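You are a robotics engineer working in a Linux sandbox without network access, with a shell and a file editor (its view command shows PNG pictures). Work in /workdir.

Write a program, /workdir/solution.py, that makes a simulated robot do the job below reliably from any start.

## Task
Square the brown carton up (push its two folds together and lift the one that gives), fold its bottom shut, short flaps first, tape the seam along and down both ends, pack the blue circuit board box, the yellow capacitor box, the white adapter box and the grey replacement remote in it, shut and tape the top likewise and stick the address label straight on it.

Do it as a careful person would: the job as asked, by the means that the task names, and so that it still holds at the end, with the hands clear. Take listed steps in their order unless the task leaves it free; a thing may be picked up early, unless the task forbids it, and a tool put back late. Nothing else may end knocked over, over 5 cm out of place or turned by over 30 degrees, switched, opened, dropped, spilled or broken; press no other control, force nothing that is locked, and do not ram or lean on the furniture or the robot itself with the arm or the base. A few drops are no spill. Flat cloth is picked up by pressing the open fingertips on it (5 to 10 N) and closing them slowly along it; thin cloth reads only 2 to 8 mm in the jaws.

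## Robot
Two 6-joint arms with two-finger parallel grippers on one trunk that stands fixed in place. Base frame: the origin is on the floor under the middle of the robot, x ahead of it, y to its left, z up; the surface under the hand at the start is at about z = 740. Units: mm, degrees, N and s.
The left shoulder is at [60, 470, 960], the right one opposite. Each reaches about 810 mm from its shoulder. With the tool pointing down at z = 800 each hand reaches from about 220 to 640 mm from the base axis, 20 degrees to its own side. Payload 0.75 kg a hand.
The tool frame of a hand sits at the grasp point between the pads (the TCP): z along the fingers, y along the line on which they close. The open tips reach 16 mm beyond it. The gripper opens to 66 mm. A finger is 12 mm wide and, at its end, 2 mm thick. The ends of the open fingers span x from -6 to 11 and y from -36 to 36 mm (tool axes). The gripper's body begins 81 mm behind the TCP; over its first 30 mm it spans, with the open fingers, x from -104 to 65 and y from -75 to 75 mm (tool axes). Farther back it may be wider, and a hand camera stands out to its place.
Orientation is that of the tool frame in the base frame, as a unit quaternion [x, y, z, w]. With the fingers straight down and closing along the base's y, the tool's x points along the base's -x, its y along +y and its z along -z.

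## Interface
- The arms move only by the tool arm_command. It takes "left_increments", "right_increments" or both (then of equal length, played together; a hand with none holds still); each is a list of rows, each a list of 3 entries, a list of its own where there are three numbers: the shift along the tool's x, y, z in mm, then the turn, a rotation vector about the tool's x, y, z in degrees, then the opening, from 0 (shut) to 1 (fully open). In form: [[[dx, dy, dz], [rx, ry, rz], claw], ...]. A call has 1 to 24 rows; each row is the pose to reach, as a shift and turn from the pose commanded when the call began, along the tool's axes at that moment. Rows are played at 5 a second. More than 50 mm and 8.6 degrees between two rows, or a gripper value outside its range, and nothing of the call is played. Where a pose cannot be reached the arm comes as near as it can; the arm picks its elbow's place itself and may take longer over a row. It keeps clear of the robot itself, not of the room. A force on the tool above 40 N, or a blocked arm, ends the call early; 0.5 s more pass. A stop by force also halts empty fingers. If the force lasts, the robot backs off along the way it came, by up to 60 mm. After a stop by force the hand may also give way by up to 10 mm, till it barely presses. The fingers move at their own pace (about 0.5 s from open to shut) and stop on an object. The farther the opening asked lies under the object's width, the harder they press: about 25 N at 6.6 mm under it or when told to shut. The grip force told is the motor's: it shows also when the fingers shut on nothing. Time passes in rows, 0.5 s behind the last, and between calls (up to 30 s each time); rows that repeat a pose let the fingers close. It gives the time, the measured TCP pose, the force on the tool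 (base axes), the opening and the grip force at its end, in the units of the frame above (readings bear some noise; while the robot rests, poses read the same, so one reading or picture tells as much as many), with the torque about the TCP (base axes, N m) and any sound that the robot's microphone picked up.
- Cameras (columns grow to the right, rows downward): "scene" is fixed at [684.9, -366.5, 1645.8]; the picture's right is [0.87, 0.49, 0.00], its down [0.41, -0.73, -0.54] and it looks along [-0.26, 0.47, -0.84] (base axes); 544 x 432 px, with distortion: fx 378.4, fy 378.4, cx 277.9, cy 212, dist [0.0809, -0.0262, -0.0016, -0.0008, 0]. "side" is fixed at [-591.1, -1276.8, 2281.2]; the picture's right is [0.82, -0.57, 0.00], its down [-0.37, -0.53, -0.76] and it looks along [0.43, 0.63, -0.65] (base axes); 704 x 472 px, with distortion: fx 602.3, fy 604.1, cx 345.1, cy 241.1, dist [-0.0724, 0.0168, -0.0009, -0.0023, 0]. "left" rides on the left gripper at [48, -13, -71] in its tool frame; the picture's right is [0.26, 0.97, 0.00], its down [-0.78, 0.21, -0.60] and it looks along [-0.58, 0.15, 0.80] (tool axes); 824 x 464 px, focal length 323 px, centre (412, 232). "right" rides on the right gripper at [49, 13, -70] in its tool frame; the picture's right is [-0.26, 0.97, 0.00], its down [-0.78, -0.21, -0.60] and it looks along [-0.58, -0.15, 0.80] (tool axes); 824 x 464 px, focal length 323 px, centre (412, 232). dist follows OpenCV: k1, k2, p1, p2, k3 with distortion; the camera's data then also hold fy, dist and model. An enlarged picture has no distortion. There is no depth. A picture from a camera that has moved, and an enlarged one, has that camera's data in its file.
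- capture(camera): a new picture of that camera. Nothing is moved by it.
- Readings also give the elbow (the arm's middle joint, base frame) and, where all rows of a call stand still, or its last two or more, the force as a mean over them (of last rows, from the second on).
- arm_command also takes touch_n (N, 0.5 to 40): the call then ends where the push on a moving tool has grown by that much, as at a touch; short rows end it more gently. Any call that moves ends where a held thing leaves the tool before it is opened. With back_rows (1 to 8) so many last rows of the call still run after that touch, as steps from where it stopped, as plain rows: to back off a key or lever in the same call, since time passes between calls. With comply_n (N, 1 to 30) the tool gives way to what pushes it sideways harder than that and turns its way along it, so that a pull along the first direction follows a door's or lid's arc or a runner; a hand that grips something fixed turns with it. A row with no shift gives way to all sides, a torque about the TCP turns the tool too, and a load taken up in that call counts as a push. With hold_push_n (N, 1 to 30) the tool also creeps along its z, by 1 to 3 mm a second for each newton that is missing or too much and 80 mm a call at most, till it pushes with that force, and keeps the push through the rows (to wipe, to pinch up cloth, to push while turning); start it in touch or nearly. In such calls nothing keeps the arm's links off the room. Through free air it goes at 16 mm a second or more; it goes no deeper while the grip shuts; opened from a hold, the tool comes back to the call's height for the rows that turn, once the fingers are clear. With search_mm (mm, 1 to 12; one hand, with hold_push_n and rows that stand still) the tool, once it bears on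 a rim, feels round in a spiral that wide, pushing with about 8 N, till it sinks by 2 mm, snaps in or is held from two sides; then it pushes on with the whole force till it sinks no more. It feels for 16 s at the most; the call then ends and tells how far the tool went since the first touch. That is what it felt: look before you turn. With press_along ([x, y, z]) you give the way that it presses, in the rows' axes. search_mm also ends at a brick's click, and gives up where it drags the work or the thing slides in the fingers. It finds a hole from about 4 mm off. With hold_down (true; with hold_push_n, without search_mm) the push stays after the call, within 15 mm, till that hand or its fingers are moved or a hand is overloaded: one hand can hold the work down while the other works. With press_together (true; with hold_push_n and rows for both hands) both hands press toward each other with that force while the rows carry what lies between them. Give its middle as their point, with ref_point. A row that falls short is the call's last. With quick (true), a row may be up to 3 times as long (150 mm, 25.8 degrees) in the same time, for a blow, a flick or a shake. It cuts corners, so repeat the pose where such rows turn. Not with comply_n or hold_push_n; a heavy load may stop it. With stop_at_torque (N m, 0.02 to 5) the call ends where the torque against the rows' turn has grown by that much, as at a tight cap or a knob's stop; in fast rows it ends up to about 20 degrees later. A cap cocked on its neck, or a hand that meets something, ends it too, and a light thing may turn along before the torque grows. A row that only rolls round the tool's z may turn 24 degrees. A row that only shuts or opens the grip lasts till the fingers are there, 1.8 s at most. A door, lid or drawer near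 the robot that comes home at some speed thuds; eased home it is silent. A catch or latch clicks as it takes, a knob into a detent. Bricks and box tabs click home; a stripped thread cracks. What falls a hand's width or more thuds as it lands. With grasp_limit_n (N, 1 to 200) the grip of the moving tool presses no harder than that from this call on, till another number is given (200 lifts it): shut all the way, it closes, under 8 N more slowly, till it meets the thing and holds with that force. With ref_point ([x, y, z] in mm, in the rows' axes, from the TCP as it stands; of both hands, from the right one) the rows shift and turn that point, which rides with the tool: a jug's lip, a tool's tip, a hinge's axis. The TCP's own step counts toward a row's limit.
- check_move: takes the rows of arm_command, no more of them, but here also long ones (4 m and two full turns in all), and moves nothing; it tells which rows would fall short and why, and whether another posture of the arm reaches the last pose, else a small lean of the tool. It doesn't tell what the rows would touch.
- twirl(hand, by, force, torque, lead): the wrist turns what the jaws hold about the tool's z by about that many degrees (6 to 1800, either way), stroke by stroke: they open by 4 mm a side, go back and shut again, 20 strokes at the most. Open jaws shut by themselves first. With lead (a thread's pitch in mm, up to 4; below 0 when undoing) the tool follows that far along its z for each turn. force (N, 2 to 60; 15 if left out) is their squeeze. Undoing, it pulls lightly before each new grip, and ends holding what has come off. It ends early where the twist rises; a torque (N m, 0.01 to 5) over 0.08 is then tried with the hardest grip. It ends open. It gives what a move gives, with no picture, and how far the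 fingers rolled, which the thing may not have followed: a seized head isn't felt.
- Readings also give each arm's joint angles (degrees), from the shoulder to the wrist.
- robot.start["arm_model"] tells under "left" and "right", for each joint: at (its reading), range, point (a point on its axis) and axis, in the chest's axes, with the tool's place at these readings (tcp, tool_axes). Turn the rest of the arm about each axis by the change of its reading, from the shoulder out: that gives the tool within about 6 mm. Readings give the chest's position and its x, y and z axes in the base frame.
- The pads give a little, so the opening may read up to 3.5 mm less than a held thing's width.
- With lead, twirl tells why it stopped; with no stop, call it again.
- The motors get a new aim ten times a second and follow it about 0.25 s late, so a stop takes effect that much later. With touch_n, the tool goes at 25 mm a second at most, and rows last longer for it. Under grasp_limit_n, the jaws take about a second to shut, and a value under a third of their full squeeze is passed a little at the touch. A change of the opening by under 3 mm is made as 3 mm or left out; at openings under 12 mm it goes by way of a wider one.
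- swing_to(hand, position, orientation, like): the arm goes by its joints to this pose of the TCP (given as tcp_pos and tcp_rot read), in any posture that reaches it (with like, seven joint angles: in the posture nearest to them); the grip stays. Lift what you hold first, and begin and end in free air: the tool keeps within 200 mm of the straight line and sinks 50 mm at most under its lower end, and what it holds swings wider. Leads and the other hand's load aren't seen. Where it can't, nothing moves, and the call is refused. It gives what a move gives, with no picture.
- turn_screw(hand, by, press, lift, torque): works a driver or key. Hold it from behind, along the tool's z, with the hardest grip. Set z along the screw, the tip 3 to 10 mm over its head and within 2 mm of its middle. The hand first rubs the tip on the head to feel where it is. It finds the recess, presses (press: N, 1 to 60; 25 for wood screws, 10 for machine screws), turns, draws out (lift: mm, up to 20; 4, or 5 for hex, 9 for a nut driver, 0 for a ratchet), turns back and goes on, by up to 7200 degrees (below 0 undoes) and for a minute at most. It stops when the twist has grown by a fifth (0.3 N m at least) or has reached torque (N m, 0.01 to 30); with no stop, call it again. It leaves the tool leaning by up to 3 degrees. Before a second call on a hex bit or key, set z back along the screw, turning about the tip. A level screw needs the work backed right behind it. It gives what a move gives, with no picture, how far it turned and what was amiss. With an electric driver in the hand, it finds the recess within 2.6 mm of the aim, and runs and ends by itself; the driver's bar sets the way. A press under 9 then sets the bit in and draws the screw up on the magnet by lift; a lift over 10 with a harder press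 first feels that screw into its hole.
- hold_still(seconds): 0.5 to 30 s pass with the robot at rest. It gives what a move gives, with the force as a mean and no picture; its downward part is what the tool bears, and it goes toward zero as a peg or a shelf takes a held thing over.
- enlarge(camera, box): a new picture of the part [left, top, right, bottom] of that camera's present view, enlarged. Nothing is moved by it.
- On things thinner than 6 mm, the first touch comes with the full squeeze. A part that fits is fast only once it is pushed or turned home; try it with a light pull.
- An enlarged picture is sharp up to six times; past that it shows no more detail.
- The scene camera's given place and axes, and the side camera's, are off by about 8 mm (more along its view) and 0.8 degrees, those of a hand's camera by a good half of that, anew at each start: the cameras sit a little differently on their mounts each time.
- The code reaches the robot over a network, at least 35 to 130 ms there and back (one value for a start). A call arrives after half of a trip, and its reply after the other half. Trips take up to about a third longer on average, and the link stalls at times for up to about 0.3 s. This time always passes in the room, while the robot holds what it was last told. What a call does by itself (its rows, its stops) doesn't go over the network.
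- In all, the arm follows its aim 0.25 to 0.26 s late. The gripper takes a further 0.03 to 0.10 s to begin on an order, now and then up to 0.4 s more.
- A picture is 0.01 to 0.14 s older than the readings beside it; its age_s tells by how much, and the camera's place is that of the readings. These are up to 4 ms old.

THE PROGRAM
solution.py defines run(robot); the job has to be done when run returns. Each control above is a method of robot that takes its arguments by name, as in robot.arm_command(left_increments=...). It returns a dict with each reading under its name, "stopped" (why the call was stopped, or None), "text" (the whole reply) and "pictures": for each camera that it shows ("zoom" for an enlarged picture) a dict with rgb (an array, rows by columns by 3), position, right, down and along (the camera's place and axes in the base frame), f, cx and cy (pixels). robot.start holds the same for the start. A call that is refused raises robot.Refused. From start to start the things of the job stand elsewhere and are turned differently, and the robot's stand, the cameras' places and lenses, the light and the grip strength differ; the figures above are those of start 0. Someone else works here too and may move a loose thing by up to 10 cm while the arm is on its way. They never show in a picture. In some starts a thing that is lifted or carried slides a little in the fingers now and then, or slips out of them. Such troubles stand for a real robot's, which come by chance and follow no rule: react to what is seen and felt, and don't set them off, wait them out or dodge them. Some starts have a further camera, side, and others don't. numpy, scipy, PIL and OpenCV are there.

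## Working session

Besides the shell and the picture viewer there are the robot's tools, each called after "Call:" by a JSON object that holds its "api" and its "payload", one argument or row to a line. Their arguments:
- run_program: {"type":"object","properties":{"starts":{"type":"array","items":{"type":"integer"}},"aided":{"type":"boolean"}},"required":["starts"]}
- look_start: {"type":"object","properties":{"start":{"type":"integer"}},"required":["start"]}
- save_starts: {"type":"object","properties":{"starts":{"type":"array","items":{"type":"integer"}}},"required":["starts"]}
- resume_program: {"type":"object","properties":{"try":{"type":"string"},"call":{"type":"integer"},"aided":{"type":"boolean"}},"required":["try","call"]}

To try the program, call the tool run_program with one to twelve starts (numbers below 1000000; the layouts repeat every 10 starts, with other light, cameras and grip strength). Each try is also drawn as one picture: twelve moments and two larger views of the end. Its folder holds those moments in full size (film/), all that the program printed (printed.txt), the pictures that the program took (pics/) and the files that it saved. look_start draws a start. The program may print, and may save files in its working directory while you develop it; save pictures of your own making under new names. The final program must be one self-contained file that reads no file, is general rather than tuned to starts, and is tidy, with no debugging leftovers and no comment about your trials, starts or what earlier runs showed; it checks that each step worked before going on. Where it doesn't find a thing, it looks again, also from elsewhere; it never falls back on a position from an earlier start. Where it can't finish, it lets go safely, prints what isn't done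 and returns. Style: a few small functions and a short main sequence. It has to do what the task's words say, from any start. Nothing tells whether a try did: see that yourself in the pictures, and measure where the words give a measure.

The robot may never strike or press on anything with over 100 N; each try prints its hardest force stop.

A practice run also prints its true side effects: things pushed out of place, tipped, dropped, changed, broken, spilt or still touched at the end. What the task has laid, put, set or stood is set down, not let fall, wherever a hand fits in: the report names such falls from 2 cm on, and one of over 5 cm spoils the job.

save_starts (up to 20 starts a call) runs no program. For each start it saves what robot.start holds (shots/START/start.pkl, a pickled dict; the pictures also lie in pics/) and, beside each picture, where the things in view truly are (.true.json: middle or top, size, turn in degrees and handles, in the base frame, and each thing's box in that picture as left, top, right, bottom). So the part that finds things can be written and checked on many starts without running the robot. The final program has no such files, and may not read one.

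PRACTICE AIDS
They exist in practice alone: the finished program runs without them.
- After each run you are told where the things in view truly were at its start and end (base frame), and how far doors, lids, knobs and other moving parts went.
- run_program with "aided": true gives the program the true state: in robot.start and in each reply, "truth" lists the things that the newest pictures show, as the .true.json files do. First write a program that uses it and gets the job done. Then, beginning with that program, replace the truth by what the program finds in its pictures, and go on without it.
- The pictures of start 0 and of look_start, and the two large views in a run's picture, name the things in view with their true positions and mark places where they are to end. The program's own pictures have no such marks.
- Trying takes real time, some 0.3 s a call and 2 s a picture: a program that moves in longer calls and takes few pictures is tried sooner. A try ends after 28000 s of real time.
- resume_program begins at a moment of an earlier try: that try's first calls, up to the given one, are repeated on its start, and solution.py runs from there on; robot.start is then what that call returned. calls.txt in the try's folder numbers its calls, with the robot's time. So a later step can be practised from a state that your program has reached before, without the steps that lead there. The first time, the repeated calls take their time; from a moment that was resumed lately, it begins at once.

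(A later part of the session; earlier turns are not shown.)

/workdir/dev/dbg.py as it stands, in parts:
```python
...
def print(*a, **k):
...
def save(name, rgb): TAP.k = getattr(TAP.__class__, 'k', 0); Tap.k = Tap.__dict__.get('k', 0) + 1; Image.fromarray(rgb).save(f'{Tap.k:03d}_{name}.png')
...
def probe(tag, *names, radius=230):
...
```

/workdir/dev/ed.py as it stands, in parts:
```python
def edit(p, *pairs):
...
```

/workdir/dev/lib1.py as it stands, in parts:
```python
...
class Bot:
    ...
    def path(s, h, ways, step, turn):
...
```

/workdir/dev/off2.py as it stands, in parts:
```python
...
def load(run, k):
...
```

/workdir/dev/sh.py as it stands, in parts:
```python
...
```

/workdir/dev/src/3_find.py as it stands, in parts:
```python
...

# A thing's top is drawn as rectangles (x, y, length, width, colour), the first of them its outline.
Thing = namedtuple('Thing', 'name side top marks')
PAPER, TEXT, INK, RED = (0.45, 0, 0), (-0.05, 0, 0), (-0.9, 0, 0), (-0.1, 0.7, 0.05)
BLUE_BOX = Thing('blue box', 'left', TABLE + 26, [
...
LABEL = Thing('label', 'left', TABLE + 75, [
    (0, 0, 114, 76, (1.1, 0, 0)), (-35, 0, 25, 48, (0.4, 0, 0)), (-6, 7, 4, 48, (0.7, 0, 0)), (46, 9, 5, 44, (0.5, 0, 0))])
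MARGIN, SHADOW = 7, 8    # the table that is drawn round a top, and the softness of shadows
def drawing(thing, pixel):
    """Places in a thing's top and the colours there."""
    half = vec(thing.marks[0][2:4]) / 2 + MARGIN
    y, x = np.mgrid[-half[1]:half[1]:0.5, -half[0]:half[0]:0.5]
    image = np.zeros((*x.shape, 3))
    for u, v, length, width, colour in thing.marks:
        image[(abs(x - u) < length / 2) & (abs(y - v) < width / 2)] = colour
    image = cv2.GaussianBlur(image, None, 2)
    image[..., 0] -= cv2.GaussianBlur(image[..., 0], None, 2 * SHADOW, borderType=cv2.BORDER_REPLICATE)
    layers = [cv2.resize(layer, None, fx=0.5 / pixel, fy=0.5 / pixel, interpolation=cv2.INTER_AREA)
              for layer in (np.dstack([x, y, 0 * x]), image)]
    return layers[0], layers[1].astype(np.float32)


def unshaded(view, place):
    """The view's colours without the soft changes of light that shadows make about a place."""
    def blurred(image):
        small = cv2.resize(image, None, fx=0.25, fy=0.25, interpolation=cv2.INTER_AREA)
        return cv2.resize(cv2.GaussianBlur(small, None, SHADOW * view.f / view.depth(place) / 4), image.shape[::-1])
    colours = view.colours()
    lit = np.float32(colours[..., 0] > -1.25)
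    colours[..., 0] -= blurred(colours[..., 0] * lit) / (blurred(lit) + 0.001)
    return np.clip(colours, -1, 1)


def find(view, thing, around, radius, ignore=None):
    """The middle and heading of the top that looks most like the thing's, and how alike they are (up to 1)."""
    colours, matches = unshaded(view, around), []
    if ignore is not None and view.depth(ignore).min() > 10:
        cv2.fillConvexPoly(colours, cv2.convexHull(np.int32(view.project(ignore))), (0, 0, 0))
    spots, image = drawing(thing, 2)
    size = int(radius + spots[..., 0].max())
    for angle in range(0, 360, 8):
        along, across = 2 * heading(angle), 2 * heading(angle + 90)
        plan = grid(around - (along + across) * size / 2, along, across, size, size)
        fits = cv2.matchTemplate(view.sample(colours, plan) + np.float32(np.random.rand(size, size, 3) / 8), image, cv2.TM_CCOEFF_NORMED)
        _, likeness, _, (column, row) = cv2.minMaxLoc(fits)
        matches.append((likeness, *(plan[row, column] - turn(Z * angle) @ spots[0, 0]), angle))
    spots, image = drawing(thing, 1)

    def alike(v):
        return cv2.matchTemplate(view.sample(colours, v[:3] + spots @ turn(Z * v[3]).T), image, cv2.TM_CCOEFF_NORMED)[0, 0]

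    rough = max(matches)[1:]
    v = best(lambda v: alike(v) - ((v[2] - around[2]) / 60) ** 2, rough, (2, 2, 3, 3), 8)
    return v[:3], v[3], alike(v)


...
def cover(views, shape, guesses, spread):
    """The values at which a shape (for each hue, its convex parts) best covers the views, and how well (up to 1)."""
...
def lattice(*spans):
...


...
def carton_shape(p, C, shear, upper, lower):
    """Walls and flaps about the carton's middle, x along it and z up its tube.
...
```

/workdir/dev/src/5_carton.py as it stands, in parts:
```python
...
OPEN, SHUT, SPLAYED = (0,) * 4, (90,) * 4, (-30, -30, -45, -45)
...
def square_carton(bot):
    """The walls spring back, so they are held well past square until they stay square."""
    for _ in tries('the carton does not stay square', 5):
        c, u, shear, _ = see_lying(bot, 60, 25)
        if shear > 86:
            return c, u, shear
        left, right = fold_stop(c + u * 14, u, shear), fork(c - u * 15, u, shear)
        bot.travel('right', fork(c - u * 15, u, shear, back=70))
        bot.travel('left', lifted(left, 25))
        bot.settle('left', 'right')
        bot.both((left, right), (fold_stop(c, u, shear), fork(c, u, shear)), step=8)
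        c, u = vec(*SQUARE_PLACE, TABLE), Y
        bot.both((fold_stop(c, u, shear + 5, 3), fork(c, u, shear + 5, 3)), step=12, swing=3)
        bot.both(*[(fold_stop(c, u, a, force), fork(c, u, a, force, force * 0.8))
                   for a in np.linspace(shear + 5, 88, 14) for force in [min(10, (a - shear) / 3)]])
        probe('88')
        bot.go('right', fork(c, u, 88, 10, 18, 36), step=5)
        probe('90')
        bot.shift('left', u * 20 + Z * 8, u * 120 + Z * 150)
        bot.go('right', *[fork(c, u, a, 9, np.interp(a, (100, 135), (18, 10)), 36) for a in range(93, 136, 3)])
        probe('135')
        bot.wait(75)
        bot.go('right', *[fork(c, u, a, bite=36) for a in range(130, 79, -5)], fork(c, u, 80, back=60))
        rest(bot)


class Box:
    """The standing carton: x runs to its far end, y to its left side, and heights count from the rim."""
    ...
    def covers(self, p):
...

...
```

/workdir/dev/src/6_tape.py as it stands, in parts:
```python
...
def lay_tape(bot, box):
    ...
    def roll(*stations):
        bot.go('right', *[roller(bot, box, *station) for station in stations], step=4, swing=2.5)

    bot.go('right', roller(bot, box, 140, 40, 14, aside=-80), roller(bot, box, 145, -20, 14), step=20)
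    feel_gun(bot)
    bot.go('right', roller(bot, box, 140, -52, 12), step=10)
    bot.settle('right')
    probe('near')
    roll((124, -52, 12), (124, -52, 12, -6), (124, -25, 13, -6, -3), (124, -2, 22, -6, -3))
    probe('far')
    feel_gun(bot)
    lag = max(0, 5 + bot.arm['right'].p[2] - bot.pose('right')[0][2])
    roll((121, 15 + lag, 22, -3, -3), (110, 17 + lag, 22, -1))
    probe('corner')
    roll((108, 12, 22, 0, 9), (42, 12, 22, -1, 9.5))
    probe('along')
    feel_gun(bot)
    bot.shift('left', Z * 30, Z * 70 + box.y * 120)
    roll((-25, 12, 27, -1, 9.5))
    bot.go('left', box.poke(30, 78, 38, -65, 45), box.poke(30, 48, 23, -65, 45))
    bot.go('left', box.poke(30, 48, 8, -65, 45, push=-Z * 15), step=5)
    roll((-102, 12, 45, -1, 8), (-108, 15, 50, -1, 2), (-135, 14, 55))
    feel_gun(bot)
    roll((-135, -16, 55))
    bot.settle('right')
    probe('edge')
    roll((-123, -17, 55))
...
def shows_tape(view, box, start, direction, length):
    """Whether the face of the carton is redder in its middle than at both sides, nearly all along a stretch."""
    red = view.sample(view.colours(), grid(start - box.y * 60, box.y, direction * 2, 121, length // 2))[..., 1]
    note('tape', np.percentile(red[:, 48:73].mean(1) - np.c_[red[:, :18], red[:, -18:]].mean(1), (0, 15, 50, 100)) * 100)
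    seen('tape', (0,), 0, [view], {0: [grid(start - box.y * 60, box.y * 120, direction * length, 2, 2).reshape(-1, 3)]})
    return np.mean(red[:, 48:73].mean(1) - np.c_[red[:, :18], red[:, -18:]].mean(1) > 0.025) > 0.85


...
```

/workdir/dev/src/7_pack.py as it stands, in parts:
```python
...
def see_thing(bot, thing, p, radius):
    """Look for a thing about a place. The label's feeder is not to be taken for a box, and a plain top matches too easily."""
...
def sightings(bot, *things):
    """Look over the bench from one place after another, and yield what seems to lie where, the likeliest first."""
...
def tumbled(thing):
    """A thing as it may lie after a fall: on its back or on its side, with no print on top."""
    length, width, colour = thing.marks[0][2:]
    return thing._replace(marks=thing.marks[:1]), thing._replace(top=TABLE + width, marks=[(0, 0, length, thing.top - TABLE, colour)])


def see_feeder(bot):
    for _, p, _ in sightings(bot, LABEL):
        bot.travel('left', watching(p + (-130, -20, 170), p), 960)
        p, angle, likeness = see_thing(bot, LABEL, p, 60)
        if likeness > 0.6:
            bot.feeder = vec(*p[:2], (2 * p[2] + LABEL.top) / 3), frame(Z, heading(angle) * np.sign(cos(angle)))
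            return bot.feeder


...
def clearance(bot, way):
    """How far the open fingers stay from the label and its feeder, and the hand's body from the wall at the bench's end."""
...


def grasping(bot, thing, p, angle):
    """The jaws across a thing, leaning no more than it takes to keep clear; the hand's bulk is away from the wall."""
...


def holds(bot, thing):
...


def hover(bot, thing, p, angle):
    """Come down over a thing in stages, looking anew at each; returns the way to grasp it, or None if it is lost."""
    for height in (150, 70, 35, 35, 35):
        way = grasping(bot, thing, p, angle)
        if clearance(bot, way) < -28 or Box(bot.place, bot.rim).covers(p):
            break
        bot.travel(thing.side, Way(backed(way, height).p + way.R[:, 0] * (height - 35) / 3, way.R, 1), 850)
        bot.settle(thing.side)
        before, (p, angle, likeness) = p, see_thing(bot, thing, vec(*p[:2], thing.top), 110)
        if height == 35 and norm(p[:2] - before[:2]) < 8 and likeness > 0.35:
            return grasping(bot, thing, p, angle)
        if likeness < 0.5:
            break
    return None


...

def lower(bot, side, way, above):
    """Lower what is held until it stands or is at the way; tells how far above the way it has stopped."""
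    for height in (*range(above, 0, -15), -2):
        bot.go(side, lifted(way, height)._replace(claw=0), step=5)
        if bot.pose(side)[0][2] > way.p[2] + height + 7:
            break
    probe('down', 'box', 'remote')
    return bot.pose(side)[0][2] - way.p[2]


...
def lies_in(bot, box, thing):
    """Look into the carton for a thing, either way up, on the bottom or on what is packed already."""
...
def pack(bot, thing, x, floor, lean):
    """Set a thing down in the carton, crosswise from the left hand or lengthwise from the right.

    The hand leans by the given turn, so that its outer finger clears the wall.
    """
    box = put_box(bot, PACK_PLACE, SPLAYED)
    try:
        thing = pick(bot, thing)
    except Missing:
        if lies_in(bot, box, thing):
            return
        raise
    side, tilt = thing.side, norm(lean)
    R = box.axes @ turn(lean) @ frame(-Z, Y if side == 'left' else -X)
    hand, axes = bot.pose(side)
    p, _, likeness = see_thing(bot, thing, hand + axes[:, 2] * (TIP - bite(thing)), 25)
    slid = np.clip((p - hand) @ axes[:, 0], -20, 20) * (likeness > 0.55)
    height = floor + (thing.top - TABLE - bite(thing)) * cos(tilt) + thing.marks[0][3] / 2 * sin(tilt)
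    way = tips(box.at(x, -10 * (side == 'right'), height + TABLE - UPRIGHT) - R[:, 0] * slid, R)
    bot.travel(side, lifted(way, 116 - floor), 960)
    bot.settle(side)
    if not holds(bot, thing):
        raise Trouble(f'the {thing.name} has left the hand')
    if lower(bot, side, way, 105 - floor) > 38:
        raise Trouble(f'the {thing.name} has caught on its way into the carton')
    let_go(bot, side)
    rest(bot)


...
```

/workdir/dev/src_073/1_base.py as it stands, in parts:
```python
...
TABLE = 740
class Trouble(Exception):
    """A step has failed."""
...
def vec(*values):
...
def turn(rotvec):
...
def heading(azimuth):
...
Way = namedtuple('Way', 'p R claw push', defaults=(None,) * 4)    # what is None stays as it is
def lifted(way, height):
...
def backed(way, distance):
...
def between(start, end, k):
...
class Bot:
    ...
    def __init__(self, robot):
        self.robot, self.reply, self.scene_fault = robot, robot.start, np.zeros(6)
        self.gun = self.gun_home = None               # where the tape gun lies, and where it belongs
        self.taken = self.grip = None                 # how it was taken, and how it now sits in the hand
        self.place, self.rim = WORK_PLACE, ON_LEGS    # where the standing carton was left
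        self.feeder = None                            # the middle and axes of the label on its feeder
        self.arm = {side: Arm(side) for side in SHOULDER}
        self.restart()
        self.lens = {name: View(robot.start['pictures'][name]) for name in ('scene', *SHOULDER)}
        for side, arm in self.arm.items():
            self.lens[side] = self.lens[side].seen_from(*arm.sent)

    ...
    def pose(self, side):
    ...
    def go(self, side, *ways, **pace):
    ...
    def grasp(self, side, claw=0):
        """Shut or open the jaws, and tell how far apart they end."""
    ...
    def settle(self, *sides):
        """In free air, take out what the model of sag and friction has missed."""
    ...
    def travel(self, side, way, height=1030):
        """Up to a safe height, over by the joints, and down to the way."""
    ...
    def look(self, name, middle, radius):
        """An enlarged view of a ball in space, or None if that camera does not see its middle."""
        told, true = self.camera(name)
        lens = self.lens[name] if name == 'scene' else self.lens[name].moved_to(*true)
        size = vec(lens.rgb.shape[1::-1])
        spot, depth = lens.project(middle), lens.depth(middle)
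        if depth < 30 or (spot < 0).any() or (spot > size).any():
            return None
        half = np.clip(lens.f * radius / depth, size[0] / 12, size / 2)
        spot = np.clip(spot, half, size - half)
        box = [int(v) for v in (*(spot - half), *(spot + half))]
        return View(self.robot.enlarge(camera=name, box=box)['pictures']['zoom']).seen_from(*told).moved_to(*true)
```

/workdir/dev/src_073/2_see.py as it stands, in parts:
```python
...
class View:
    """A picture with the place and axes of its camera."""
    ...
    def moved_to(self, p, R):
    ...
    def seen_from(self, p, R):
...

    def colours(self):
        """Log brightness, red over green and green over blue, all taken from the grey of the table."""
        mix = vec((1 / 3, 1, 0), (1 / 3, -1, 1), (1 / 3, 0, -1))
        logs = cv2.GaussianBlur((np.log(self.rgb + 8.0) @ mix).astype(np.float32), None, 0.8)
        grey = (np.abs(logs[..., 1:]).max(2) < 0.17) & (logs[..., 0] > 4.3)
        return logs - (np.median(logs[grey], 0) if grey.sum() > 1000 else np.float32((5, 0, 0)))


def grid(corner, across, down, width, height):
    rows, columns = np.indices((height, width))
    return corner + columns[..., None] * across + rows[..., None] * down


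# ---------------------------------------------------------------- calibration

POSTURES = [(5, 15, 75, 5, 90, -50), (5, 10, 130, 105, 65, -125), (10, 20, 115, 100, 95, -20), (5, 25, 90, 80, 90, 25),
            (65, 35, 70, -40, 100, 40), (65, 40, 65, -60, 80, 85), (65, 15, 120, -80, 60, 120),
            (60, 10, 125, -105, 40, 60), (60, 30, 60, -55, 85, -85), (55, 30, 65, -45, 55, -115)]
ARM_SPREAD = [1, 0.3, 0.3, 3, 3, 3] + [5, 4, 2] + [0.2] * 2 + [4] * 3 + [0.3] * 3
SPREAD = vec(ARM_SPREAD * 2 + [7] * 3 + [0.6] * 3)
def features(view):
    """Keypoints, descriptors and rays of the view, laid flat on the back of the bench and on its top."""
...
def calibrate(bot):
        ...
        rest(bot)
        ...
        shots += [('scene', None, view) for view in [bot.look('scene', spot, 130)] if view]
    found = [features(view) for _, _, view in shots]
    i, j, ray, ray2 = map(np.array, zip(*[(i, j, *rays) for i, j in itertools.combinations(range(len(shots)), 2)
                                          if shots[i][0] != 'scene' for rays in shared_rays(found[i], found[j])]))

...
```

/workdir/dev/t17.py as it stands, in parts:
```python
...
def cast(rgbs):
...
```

```bash
cd /workdir/dev; python3 - <<'EOF'
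from ed import *
between('src/2_see.py', "    def colours(self):", "def grid(", '''    def colours(self):
        """The log colours, taken from the grey of the table."""
        colours = cv2.GaussianBlur(log_colours(self.rgb), None, 0.8) - self.picture['cast']
        grey = (np.abs(colours[..., 1:]).max(2) < 0.12) & (colours[..., 0] > -0.8)
        return colours - (np.median(colours[grey], 0) if grey.sum() > 1000 else 0)


def log_colours(rgb):
    """Brightness, red over green and green over blue."""
    return np.float32(np.log(rgb + 8.0) @ vec((1 / 3, 1, 0), (1 / 3, -1, 1), (1 / 3, 0, -1)))


def colour_cast(views):
    """How a camera shows the light grey that most of the bench has."""
    pixels = np.vstack([log_colours(view.rgb[::4, ::4]).reshape(-1, 3) for view in views])
    return np.median(pixels[pixels[:, 0] >= np.median(pixels[:, 0])], 0)


''')
edit('src/2_see.py', ("""    found = [features(view) for _, _, view in shots]
""", """    bot.cast = {name: colour_cast([view for camera, _, view in shots if camera == name]) for name in bot.lens}
    found = [features(view) for _, _, view in shots]
"""))
edit('src/1_base.py', ("""        return View(self.robot.enlarge(camera=name, box=box)['pictures']['zoom']).seen_from(*told).moved_to(*true)""",
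"""        picture = self.robot.enlarge(camera=name, box=box)['pictures']['zoom']
        return View({**picture, 'cast': self.cast.get(name)}).seen_from(*told).moved_to(*true)"""),
("""        self.robot, self.reply, self.scene_fault = robot, robot.start, np.zeros(6)
""", """        self.robot, self.reply = robot, robot.start
        self.scene_fault, self.cast = np.zeros(6), {}
"""),
("""        self.feeder = None                            # the middle and axes of the label on its feeder
""", """        self.feeder = None                            # the middle and axes of the label on its feeder
        self.lifted = set()                           # the names of the things that have been in a hand
"""))
edit('src/3_find.py', ("""# A thing's top is drawn as rectangles (x, y, length, width, colour), the first of them its outline.
Thing = namedtuple('Thing', 'name side top marks')""", """# A thing's top is drawn as rectangles (x, y, length, width, colour), the first of them its outline.
# One with enough fine print is told by that, so that the hand's shadow on it does not matter.
Thing = namedtuple('Thing', 'name side top marks fine', defaults=[True])"""),
("""(46, 9, 5, 44, (0.5, 0, 0))])""", """(46, 9, 5, 44, (0.5, 0, 0))], False)"""),
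("    image[..., 0] -= cv2.GaussianBlur(image[..., 0], None, 2 * SHADOW, borderType=cv2.BORDER_REPLICATE)", "    image[..., 0] -= thing.fine * cv2.GaussianBlur(image[..., 0], None, 2 * SHADOW, borderType=cv2.BORDER_REPLICATE)"),
("    return np.clip(colours, -1, 1)\n", "    return colours\n"),
("colours, matches = unshaded(view, around), []", "colours, matches = np.clip(unshaded(view, around) if thing.fine else view.colours(), -1, 1), []"))
edit('src/7_pack.py', ("""    return thing._replace(marks=thing.marks[:1]), thing._replace(top=TABLE + width, marks=[(0, 0, length, thing.top - TABLE, colour)])""",
"""    on_back = thing._replace(marks=thing.marks[:1], fine=False)
    return on_back, on_back._replace(top=TABLE + width, marks=[(0, 0, length, thing.top - TABLE, colour)])"""),
("        if likeness > 0.6:\n            bot.feeder", "        if likeness > 0.72:\n            bot.feeder"),
("        if lies_in(bot, box, thing):", "        if thing.name in bot.lifted and lies_in(bot, box, thing):"))
between('src/7_pack.py', "def hover(bot, thing, p, angle):", "def lower(", '''def reach_for(bot, thing, p, angle):
    """Come down on a thing in stages, looking anew at each, and from higher up again if it is not where it was.

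    Returns the way at which the jaws are round it, or None if it is lost.
    """
    for stage, height in enumerate((150, 70, 35, 70, 70)):
        way = grasping(bot, thing, p, angle)
        if clearance(bot, way) < -28 or Box(bot.place, bot.rim).covers(p):
            break
        bot.travel(thing.side, Way(backed(way, height).p + way.R[:, 0] * (height - 35) / 3, way.R, 1), 850)
        bot.settle(thing.side)
        spot, turned, likeness = see_thing(bot, thing, vec(*p[:2], thing.top), 110)
        if likeness > 0.5:
            moved, p, angle = norm((spot - p)[:2]) > 8, spot, turned
            if stage > 1 and not moved:
                way = grasping(bot, thing, p, angle)
                bot.go(thing.side, backed(way, height), way, step=10)
                return way
        elif height > 35:
            break
    return None


def pick(bot, wanted):
    """Find a thing and lift it; returns it as it lay."""
    side = wanted.side
    for thing, p, angle in sightings(bot, wanted, *tumbled(wanted)):
        way = reach_for(bot, thing, p, angle)
        if not way:
            continue
        bot.grasp(side)
        probe('grasp', thing.name[:4])
        if holds(bot, thing):
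            bot.arm[side].source = way
            bot.lifted.add(thing.name)
            bot.go(side, backed(way, 80)._replace(claw=None), step=12)
            return thing
        bot.grasp(side, 1)
        bot.go(side, backed(way, 80), step=12)


''')
EOF
cat >> off2.py <<'EOF'
from PIL import Image
import os
_loadf = loadf; _casts = {}
def loadf(f):
    tag, v, views, truth = _loadf(f); d = os.path.dirname(f)
    if d not in _casts:
        class P: pass
        def pics(n, k):
            out = []
            for g in sorted(glob.glob(f'{d}/pics/*_{n}.png'))[:k]: p = P(); p.rgb = np.array(Image.open(g).convert('RGB')); out.append(p)
            return colour_cast(out)
        _casts[d] = dict(scene=pics('zoom', 8), left=pics('left', 11), right=pics('right', 11))
    for w in views:
        if 'cast' not in w.picture: w.picture['cast'] = _casts[d]['scene' if w.place[2] > 1350 else 'left' if w.place[1] > -150 else 'right']
    return tag, v, views, truth
EOF
cat > t18.py <<'EOF'
exec(open('/workdir/dev/off2.py').read())
def shape(v):
    C = turn(Z * (v[3] - 180)) @ turn(X * 90)
    return carton_shape(v[:3] + C @ heading(v[4]) * 75 + Z * 2.5, C, v[4], OPEN, OPEN)
for run in ('075_start39', '075_start21', '075_start34', '075_start32'):
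  f = [l for l in open(f'/workdir/runs/{run}/log.txt') if ' lying ' in l and re.search(r' w(8|9)\d', l)][0]
  tag, v0, views, truth = load(run, int(f.split()[0]))
  v, q = cover(views, shape, lattice(range(320, 561, 40), range(-40, 321, 40), [TABLE], (70, 90, 110), [60]), (20, 20, 1, 8, 25)); print(f.strip(), v, round(q, 2), [w.picture['cast'] for w in views])
EOF
python3 t18.py; ./lg.py 075_start37 4 4 | cut -c1-150; ./lg.py 075_start26 10 10 | cut -c1-170 | head -24; grep -E "^tape|far|corner|along|press|RAISE" ../runs/075_start26/log.txt | cut -c1-170 | sed -E 's/l:e\[[^]]*\]F\[[^]]*\]w[0-9]+ //'
```

```text
20 458s lying [448.6  52.7 739.6  87.6  83. ] q0.98 3 | c[450  35 742]y-92t0 w89 [447.77  39.27 740.43  86.6   87.69] 0.95 [array([ 5.13, -0.01,  0.02], dtype=float32), array([5.17, 0.24, 0.13], dtype=float32), array([5.12, 0.05, 0.04], dtype=float32)]
19 434s lying [454.   36.1 741.   87.7  91.2] q0.97 3 | c[452  38 742]y-91t0 w93 [454.28  35.92 740.91  87.39  91.23] 0.96 [array([4.99, 0.01, 0.08], dtype=float32), array([5.1 , 0.07, 0.08], dtype=float32), array([4.58, 0.07, 0.08], dtype=float32)]
19 441s lying [448.2  35.  740.6  87.7  89.1] q0.97 3 | c[443  39 742]y-91t0 w90 [448.24  34.96 740.57  87.65  89.11] 0.97 [array([4.87, 0.07, 0.1 ], dtype=float32), array([5.1 , 0.09, 0.08], dtype=float32), array([5.11, 0.05, 0.05], dtype=float32)]
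19 458s lying [438.4  35.9 741.   88.   91.1] q0.97 3 | c[432  38 742]y-91t0 w93 [438.38  35.85 741.04  88.01  91.07] 0.97 [array([ 4.87, -0.02,  0.01], dtype=float32), array([ 4.99,  0.02, -0.01], dtype=float32), array([ 5.11,  0.01, -0.02], dtype=float32)]
== 075_start37
-- 4 square_carton
15 305s lying [454. 141.7 740.1 98.7 29.4] q0.97 3 | c[449 144 742]y-81t0 w29
STOP 341.9 stopped in row 14 (right hand):  at 40 N ; the command
16 343s 88 l:e[12 9 5]F[-1 16 2]w53 r:e[7 -5 15]F[-7 -16 6]w66 c[453 41 762]y-89t11 w70
STOP 345.0 stopped in row 4 (right hand):  at 42 N ; the commande
17 347s 90 l:e[2 4 0]F[-1 7 2]w53 r:e[8 -4 15]F[-3 -17 11]w66 c[455 45 752]y-89t6 w75
18 352s 135 l:e[0 -1 10]F[2 0 -4]w53 r:e[-4 -5 -11]F[-7 -9 2]w66 w38
19 447s lying [451.5 204.7 740. 89.8 29.6] q0.97 3 | c[449 203 742]y-91t0 w30
20 479s 88 l:e[1 -2 -1]F[1 8 4]w53 r:e[-5 1 -4]F[-6 -12 3]w66 c[435 29 749]y-91t1 w91
21 481s 90 l:e[0 -2 -2]F[2 9 2]w53 r:e[-5 3 3]F[2 -11 26]w66 c[434 29 745]y-91t2 w94
22 487s 135 l:e[1 -1 -5]F[4 -1 -2]w53 r:e[0 -6 3]F[-11 -15 20]w65 c[441 27 742]y-90t0 w135
23 581s lying [447.1 36.9 740.8 88.8 91.1] q0.95 3 | c[444 34 742]y-90t0 w92
== 075_start26
-- 10 pack
66 1135s box [381.1 24.5 -18.6 91.2 -28. -33.8 -40.8 -43.2] q0.92 3 | c[354 -50 792]y160t90 bt-46 rt-33 w88 lt-33 bb90 rb90
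67 1143s blue box_r200 [365.1 469.9 771.5 278. ] q0.71 1 | blue c[369 466 753]y-83.0t0
68 1143s blue box_r200 [660.2 484.4 764.1 335.8] q0.47 1 | blue c[369 466 753]y-83.0t0
69 1143s blue box_r200 [332.3 464.8 792.1 97.5] q0.51 1 | blue c[369 466 753]y-83.0t0
70 1157s blue box_r110 [367.2 473.4 769.9 278.2] q0.74 1 | blue c[369 466 753]y-83.0t0
71 1162s blue box_r110 [367.4 472. 767.3 278.2] q0.75 1 | blue c[369 466 753]y-83.0t0
72 1168s blue box_r110 [368.1 470.7 766. 97.8] q0.62 1 | blue c[369 466 753]y-83.0t0
73 1173s grasp l:e[-3 1 -3]F[0 -1 7]w54 c[354 -50 792]y160t90 blue c[366 466 753]y-83.0t0 bt-46 w88 bb90 rb90 rt-33
74 1177s blue box_r25 [366.7 468.3 841.5 278.2] q0.53 1 | blue c[367 466 830]y-82.0t0
75 1191s down l:e[3 0 8]F[0 -2 3]w54 c[354 -50 792]y160t90 blue c[379 19 823]y-109.0t1 yellow[471 470 755]y-104.0t0 white [558 489 757]y-82.0t0 grey r[599 -285 749]y-13.0
RAISE the blue box has caught on its way into the carton ['_run_module_as_main', '_run_code', 'pack']
pack: the blue box has caught on its way into the carton
WITHDRAW 1191.2
76 1191s mishap l:e[3 0 8]F[0 -2 3]w54 c[354 -50 792]y160t90 blue c[379 19 823]y-109.0t1 yellow[471 470 755]y-104.0t0 white [558 489 757]y-82.0t0 grey r[599 -285 749]y-13
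77 1207s down l:e[6 -1 6]F[1 0 4]w54 c[354 -50 792]y160t90 blue c[375 465 760]y-82.0t1 yellow[471 470 755]y-104.0t0 white [558 489 757]y-82.0t0 grey r[599 -285 749]y-13.0
78 1217s box [380.7 24.8 -18.4 90.9 -29.6 -33.6 -41.7 -44.3] q0.92 3 | c[354 -50 792]y160t90 bt-46 w88 bb90 rb90 rt-33 lt-33
79 1225s blue box_r200 [370.5 469.1 771.8 278.2] q0.70 1 | blue c[374 465 753]y-82.0t0
80 1225s blue box_r200 [660.2 484.7 764.2 335.8] q0.47 1 | blue c[374 465 753]y-82.0t0
81 1225s blue box_r200 [337.1 463.6 792.4 97.7] q0.51 1 | blue c[374 465 753]y-82.0t0
82 1240s blue box_r110 [372.9 472.4 769.9 278.5] q0.74 1 | blue c[374 465 753]y-82.0t0
83 1245s blue box_r110 [373.3 471.2 767.6 278.6] q0.75 1 | blue c[374 465 753]y-82.0t0
84 1250s blue box_r110 [373.9 469.2 765.5 278.4] q0.63 1 | blue c[374 465 753]y-82.0t0
38 803s far r:e[ 3  0 -5]F[16  5 -1]w23 ROLLER[127   3 -11] lean22 tilt-1 yaw-2 c[ 358 -145  867]y-21t90 lb91 w88 fb90 bb90 rb93
40 806s corner r:e[ 2  3 -8]F[10  9  1]w22 ROLLER[111  -2  14] lean21 tilt1 yaw-1 c[ 361 -144  866]y-21t90 lb91 w88 fb90 bb90 rb93
41 811s along r:e[ 1 -1 -1]F[3 1 5]w22 ROLLER[39 -5  6] lean20 tilt1 yaw1 c[ 361 -144  866]y-21t90 lb91 w88 fb90 bb90 rb93
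46 843s press r:e[ 2 -1  0]F[-5  4 -2]w23 ROLLER[-123    3  -21] lean54 tilt-1 yaw-2 c[ 364 -145  866]y-20t90 bb90 w88 rb93 fb90 lb91
tape [15.2 15.5 17.4 20.8]
tape [21.5 21.7 22.2 24.1]
tape [11.6 11.8 12.5 14.7]
RAISE the blue box has caught on its way into the carton ['_run_module_as_main', '_run_code', 'pack']
133 1819s far r:e[1 2 0]F[15  6 -1]w23 ROLLER[121   1  -5] lean23 tilt-0 yaw3 c[ 367 -127  792]y154t90 rt90 w88 bt90 ft90 rb90 bb90 fb90
135 1822s corner r:e[ 1  2 -6]F[10  9 -1]w22 ROLLER[107  -9   9] lean22 tilt2 yaw-1 c[ 367 -127  792]y154t90 rt90 w88 bt90 ft90 rb90 bb90 fb90
136 1827s along r:e[ 0 -2 -2]F[5 3 4]w23 ROLLER[ 56 -15   6] lean26 tilt3 yaw1 c[ 367 -127  792]y154t90 rt90 w88 bt90 ft90 rb90 bb90 fb90
141 1859s press r:e[-2  1 -1]F[-4 -8 -3]w23 ROLLER[-129   -5  -24] lean55 tilt0 yaw1 c[ 367 -127  792]y154t90 bt90 w88 lt90 ft90 rt90 bb90 lb90
tape [-0.4 -0.1  0.5 20.5]
tape [14.8 15.5 16.9 18.9]
tape [11.3 11.6 11.8 12.6]
RAISE the tape is not seen all along the seam and down both ends ['_run_module_as_main', '_run_code', 'shut_and_tape']
shut_and_tape: the tape is not seen all along the seam and down both ends
159 2007s far r:e[ 3  1 -4]F[15  5 -4]w23 ROLLER[123   0  -9] lean23 tilt0 yaw1 c[ 368 -128  792]y155t90 rt90 w88 bt90 ft90 rb90 bb90 fb90
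161 2010s corner r:e[ 1  3 -7]F[10  9 -1]w22 ROLLER[108  -7  14] lean23 tilt2 yaw-0 c[ 368 -128  792]y155t90 rt90 w88 bt90 ft90 rb90 bb90 fb90
162 2015s along r:e[ 2 -2  0]F[6 6 7]w22 ROLLER[39 -8  6] lean21 tilt1 yaw-0 c[ 368 -128  792]y155t90 rt90 w88 bt90 ft90 rb90 bb90 fb90
167 2047s press r:e[-1  0 -1]F[-4 -6 -2]w23 ROLLER[-126   -6  -22] lean55 tilt1 yaw1 c[ 368 -128  792]y155t90 bt90 w88 lt90 ft90 rt90 bb90 lb90
tape [15.9 16.2 17.3 20.4]
tape [15.4 16.3 17.3 19.3]
tape [11.  11.1 11.5 12. ]
```

```bash
cd /workdir/runs; for d in 075_*; do grep -E "^[0-9]+ [0-9]+s (far|corner|along) |^tape" $d/log.txt | sed -E 's/l:e\[[^]]*\]F\[[^]]*\]w[0-9]+ //; s/ c\[.*//; s/^[0-9]+ [0-9]+s //; s/ROLLER//; s/r:e//; s/ +/ /g; s/^tape \[ ?(\S+) +(\S+).*/T\2/' | paste - - - - - - | sed "s/^/${d:9} /; s/lean/L/g; s/tilt/t/g; s/yaw/y/g; s/\t/ /g"; done
```

```text
21 far [0 1 4]F[14 4 3]w23 [123 5 -1] L22 t-2 y-2 corner [ 0 3 -3]F[10 9 2]w22 [111 2 11] L21 t-0 y-1 along [ 1 -2 -2]F[5 3 6]w22 [39 -2 6] L19 t-0 y-1 T14. T22.2 T12.4
21 far [ 1 1 -2]F[15 4 -2]w23 [122 2 -8] L22 t-0 y3 corner [ 0 3 -7]F[10 8 -1]w22 [104 1 11] L21 t0 y0 along [-1 -2 0]F[7 4 6]w22 [33 -4 6] L20 t-0 y-0 T13.4 T17.9 T10.3
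26 far [ 3 0 -5]F[16 5 -1]w23 [127 3 -11] L22 t-1 y-2 corner [ 2 3 -8]F[10 9 1]w22 [111 -2 14] L21 t1 y-1 along [ 1 -1 -1]F[3 1 5]w22 [39 -5 6] L20 t1 y1 T15.5 T21.7 T11.8
26 far [1 2 0]F[15 6 -1]w23 [121 1 -5] L23 t-0 y3 corner [ 1 2 -6]F[10 9 -1]w22 [107 -9 9] L22 t2 y-1 along [ 0 -2 -2]F[5 3 4]w23 [ 56 -15 6] L26 t3 y1 T-0.1 T15.5 T11.6
26 far [ 3 1 -4]F[15 5 -4]w23 [123 0 -9] L23 t0 y1 corner [ 1 3 -7]F[10 9 -1]w22 [108 -7 14] L23 t2 y-0 along [ 2 -2 0]F[6 6 7]w22 [39 -8 6] L21 t1 y-0 T16.2 T16.3 T11.1
28 far [ 3 1 -2]F[15 4 0]w23 [129 6 -7] L22 t-2 y-2 corner [ 2 2 -8]F[10 9 0]w22 [114 1 10] L22 t0 y-1 along [ 2 -1 2]F[6 4 8]w22 [45 0 6] L21 t0 y0 T17.2 T21.2 T10.1
28 far [0 2 0]F[14 4 -2]w23 [121 6 -7] L23 t-1 y2 corner [ 0 2 -3]F[ 7 7 -3]w22 [105 -8 12] L21 t3 y0 along [ 0 -1 2]F[6 4 6]w22 [40 -8 6] L22 t2 y0 T15.8 T15.5 T9.7
31 far [ 2 1 -3]F[16 5 0]w23 [128 8 -10] L21 t-1 y0 corner [ 0 5 -7]F[ 8 7 -1]w22 [112 6 14] L21 t0 y1 along [ 0 0 -1]F[7 6 9]w22 [39 2 6] L20 t0 y1 T14. T22.1 T12.6
31 far [ 2 1 -1]F[16 4 -2]w23 [120 3 -8] L22 t-0 y3 corner [-1 4 -7]F[ 8 8 -2]w22 [105 6 10] L22 t-1 y0 along [-1 -1 0]F[6 7 7]w22 [34 -2 6] L20 t-0 y1 T13.1 T17.1 T11.2
32 far [ 2 2 -1]F[13 5 -1]w23 [128 5 -10] L22 t-0 y3 corner [ 2 4 -5]F[9 9 0]w22 [112 7 16] L22 t-1 y1 along [ 2 1 -3]F[7 6 6]w22 [38 6 7] L20 t-2 y-0 T20.8 T21.8 T12.8
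32 far [1 4 5]F[11 4 -1]w23 [116 9 -1] L22 t-2 y2 corner [ 2 4 -5]F[ 9 8 -3]w22 [107 1 7] L22 t-0 y1 along [0 0 0]F[4 2 4]w22 [33 -3 6] L20 t-0 y1 T20.1 T19.6 T11.2
33 far [-1 2 5]F[12 5 1]w23 [122 3 0] L22 t-1 y-1 corner [ 0 3 -4]F[9 9 1]w22 [110 -5 11] L21 t2 y-0 along [ 1 0 -2]F[7 7 7]w22 [38 -4 7] L19 t1 y-1 T14.9 T21.4 T10.1
33 far [0 5 4]F[13 7 1]w23 [117 5 -1] L21 t-1 y-0 corner [ 3 1 -6]F[ 7 7 -4]w22 [108 -9 9] L21 t3 y0 along [ 3 -3 -1]F[6 6 5]w22 [ 38 -11 7] L20 t2 y-1 T13.7 T17.5 T10.
34 far [0 4 5]F[14 6 2]w23 [124 8 0] L23 t-2 y0 corner [ 0 3 -7]F[12 9 1]w22 [110 5 9] L22 t-1 y0 along [ 0 0 -3]F[7 7 7]w22 [41 5 7] L21 t-2 y-2 T21.2 T19.6 T8.8
34 far [ 0 2 -5]F[15 6 -3]w24 [124 4 -10] L24 t-1 y3 corner [ -3 4 -10]F[ 9 10 -1]w22 [102 -7 13] L22 t2 y-1 along [-2 -2 0]F[ 6 6 10]w22 [35 -8 6] L21 t1 y-0 T21.5 T3.9 T7.8
35 far [0 2 8]F[13 4 4]w23 [121 3 3] L21 t-1 y-0 corner [ 0 3 -4]F[10 10 1]w22 [103 -7 8] L20 t2 y-3 along [-1 -1 0]F[7 6 7]w22 [33 -9 7] L19 t2 y-2 T20.3 T21.4 T12.
35 far [ 0 3 -5]F[16 6 -3]w23 [123 -4 -16] L23 t2 y1 corner [ -2 3 -11]F[10 8 -1]w22 [101 -2 12] L22 t1 y-2 along [-1 -1 -1]F[6 6 9]w22 [31 -2 6] L20 t-0 y-3 T20.2 T13.4 T10.3
37 far [-5 4 7]F[13 7 3]w24 [118 0 1] L21 t-0 y1 corner [-2 3 -5]F[10 9 0]w22 [106 -2 9] L21 t-0 y-3 along [ 0 -1 -3]F[7 7 8]w22 [38 -3 6] L20 t-0 y-3 T20. T21.7 T12.2
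```

```bash
cd /workdir/dev; grep -E " tape |^tape" ../runs/075_start34/log.txt | cut -c1-50 | tail -6;  grep -E " (corner|along|edge|touch|press|down|cut) " ../runs/075_start34/log.txt | tail -7| sed -E 's/l:e\[[^]]*\]F\[[^]]*\]w[0-9]+ //; s/ c\[.*//'; ls ../runs/075_start34 | grep tape.jpg; ls ../runs/075_start26 | grep tape.jpg
```

```text
tape [21.2 21.5 21.7 22.2]
216 2163s tape [0.] q0.00 1 | 
tape [ 2.7  3.9  8.5 16.3]
217 2169s tape [0.] q0.00 1 | 
tape [ 7.3  7.8  8.7 10. ]
218 2175s tape [0.] q0.00 1 | 
203 2076s corner r:e[ -3   4 -10]F[ 9 10 -1]w22 ROLLER[102  -7  13] lean22 tilt2 yaw-1
204 2081s along r:e[-2 -2  0]F[ 6  6 10]w22 ROLLER[35 -8  6] lean21 tilt1 yaw-0
207 2110s edge r:e[1 0 0]F[-1  6 -6]w22 ROLLER[-131   -7  -14] lean58 tilt1 yaw-2
208 2112s touch r:e[-4  3 -5]F[-5 14 -6]w22 ROLLER[-129   -5  -23] lean57 tilt2 yaw-1
209 2113s press r:e[-3  3 -1]F[-6 -4 -3]w23 ROLLER[-129   -2  -24] lean55 tilt1 yaw-1
210 2115s down r:e[-4  3  0]F[-10   5   0]w23 ROLLER[-128   -2  -50] lean56 tilt-0 yaw-2
211 2122s cut r:e[-2  5  8]F[-3 11 -2]w23 ROLLER[-142    2  -48] lean16 tilt1 yaw0
053_tape.jpg
054_tape.jpg
055_tape.jpg
216_tape.jpg
217_tape.jpg
218_tape.jpg
053_tape.jpg
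054_tape.jpg
055_tape.jpg
148_tape.jpg
149_tape.jpg
150_tape.jpg
174_tape.jpg
175_tape.jpg
176_tape.jpg
```

```bash
cd /workdir/dev; ./sh.py 075_start34 300 216 217 218; cp /tmp/m.png /tmp/m1.png; ./sh.py 075_start26 300 135 136 148 174 175 176; python3 -c "
from PIL import Image
a,b=Image.open('/tmp/m1.png'),Image.open('/tmp/m.png'); m=Image.new('RGB',(max(a.width,b.width),a.height+b.height)); m.paste(a,(0,0)); m.paste(b,(0,a.height)); m.save('/tmp/m.png')"
```

```text
(no output)
```

View /tmp/m.png

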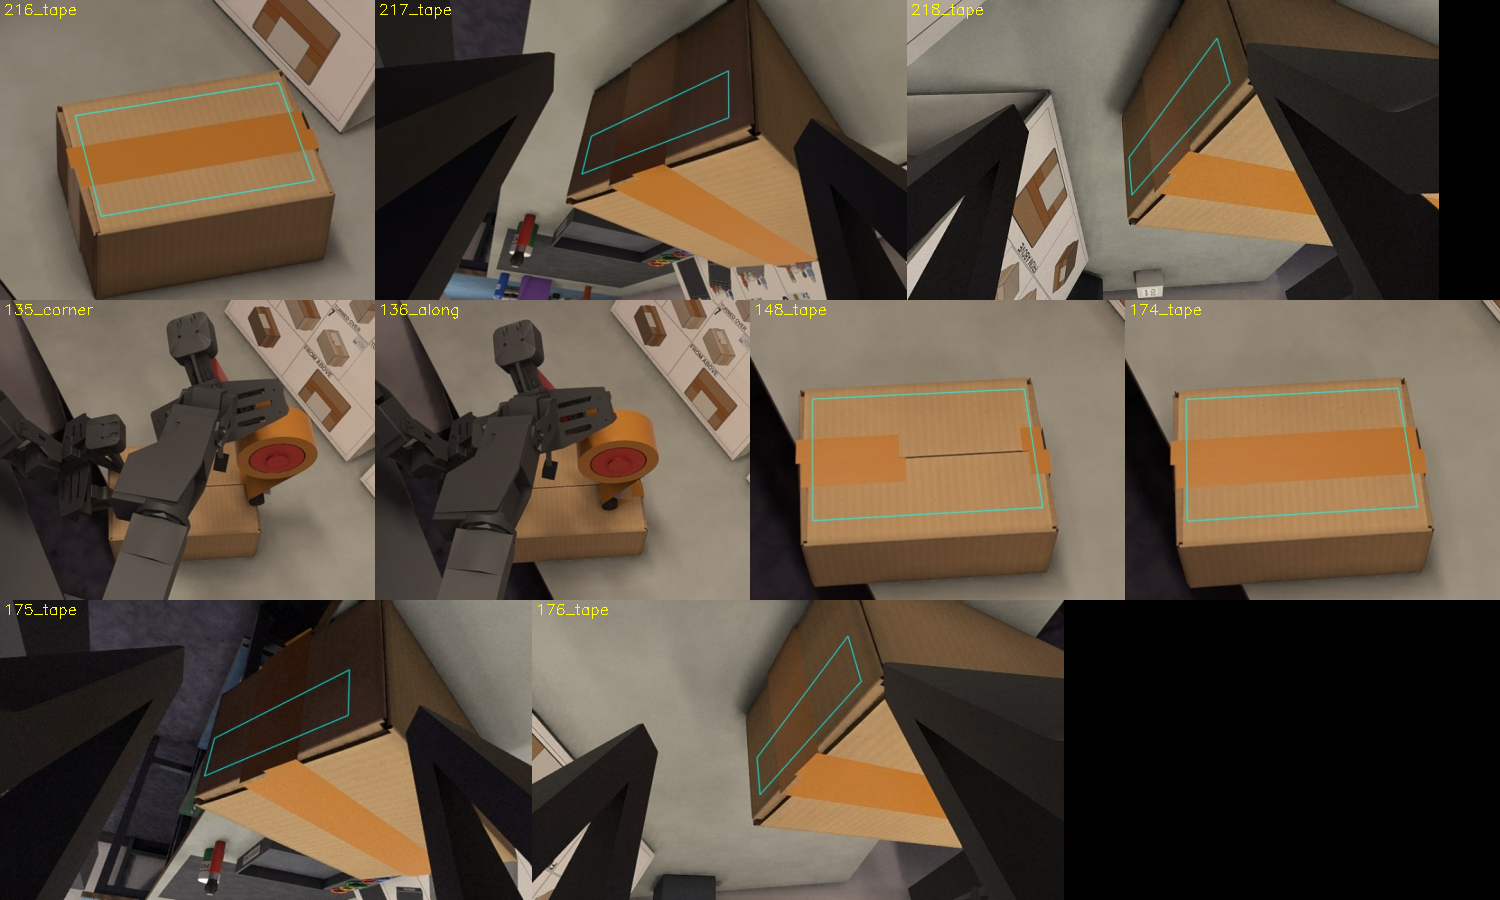

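```bash
cd /workdir/dev; python3 - <<'EOF'
from ed import *
edit('src/6_tape.py', ("(124, -2, 22, -6, -3))", "(124, -2, 17, -6, -3))"),
("""    roll((121, 15 + lag, 22, -3, -3), (110, 17 + lag, 22, -1))
    probe('corner')
    roll((108, 12, 22, 0, 9), (42, 12, 22, -1, 9.5))
""", """    roll((121, 15 + lag, 17, -3, -3), (110, 17 + lag, 16, -1), (106, 12, 15, 0, 11))
    probe('corner')
    roll((42, 12, 16, -1, 11))
"""), ("roll((-25, 12, 27, -1, 9.5))", "roll((10, 12, 18, -1, 11), (-25, 12, 27, -1, 10))"),
(".mean(1) > 0.025) > 0.85", ".mean(1) > 0.018) > 0.85"))
edit('src/7_pack.py', ("range(above, 0, -15)", "range(above, 0, -10)"), ("way.p[2] + height + 7:", "way.p[2] + height + 12:"))
edit('src/5_carton.py', ("""        probe('88')
""", """        probe('88')
        if bot.pose('right')[0][2] > bot.arm['right'].p[2] + 9:
            raise Trouble('the carton lifts instead of opening')
"""))
EOF
grep -h " 88 " ../runs/07[1-5]*/log.txt | grep -oE "r:e\[[^]]*\]" | tr -d 'r:e[]' | awk '{print $3}' | sort -n | uniq -c | tr '\n' ';'; echo; grep -h " down l:" ../runs/07[1-5]*/log.txt | grep -E "blue c" | grep -oE "^[0-9]+ [0-9]+s down [lr]:e\[[^]]*\]" | tr -d '[]' | awk '{print $NF}' | sort -n | uniq -c | tr '\n' ';'
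./mk2.py x2.py; ./dry2.py 2 | cut -c1-200; ./dry2.py 7 | cut -c1-200
```

```text
      1 -11;      2 -10;      4 -9;     10 -8;      7 -7;      6 -6;      4 -5;      3 -4;      6 -3;      7 -2;      3 -1;      2 0;      2 1;      1 3;      1 8;      1 15;
      3 -2;      8 -1;     13 0;     34 1;     10 2;     12 3;      4 4;      5 5;      8 6;      3 7;      5 8;      1 11;right shut_and_tape:1248 lay_tape:1188 p=[ 493. -100. 1117.] reach 579 low 1155 q=[ 39.  27.  46.   3.  79. -28.]
right shut_and_tape:1248 lay_tape:1192 p=[ 490.  -99. 1139.] reach 585 low 1176 q=[ 41.  27.  42.  -1.  81. -27.]
 dry done 520 calls 1275 s
right shut_and_tape:1248 lay_tape:1188 p=[ 493. -100. 1117.] reach 579 low 1155 q=[ 39.  27.  46.   3.  79. -28.]
right shut_and_tape:1248 lay_tape:1192 p=[ 490.  -99. 1139.] reach 585 low 1176 q=[ 41.  27.  42.  -1.  81. -27.]
 dry done 516 calls 1254 s
```

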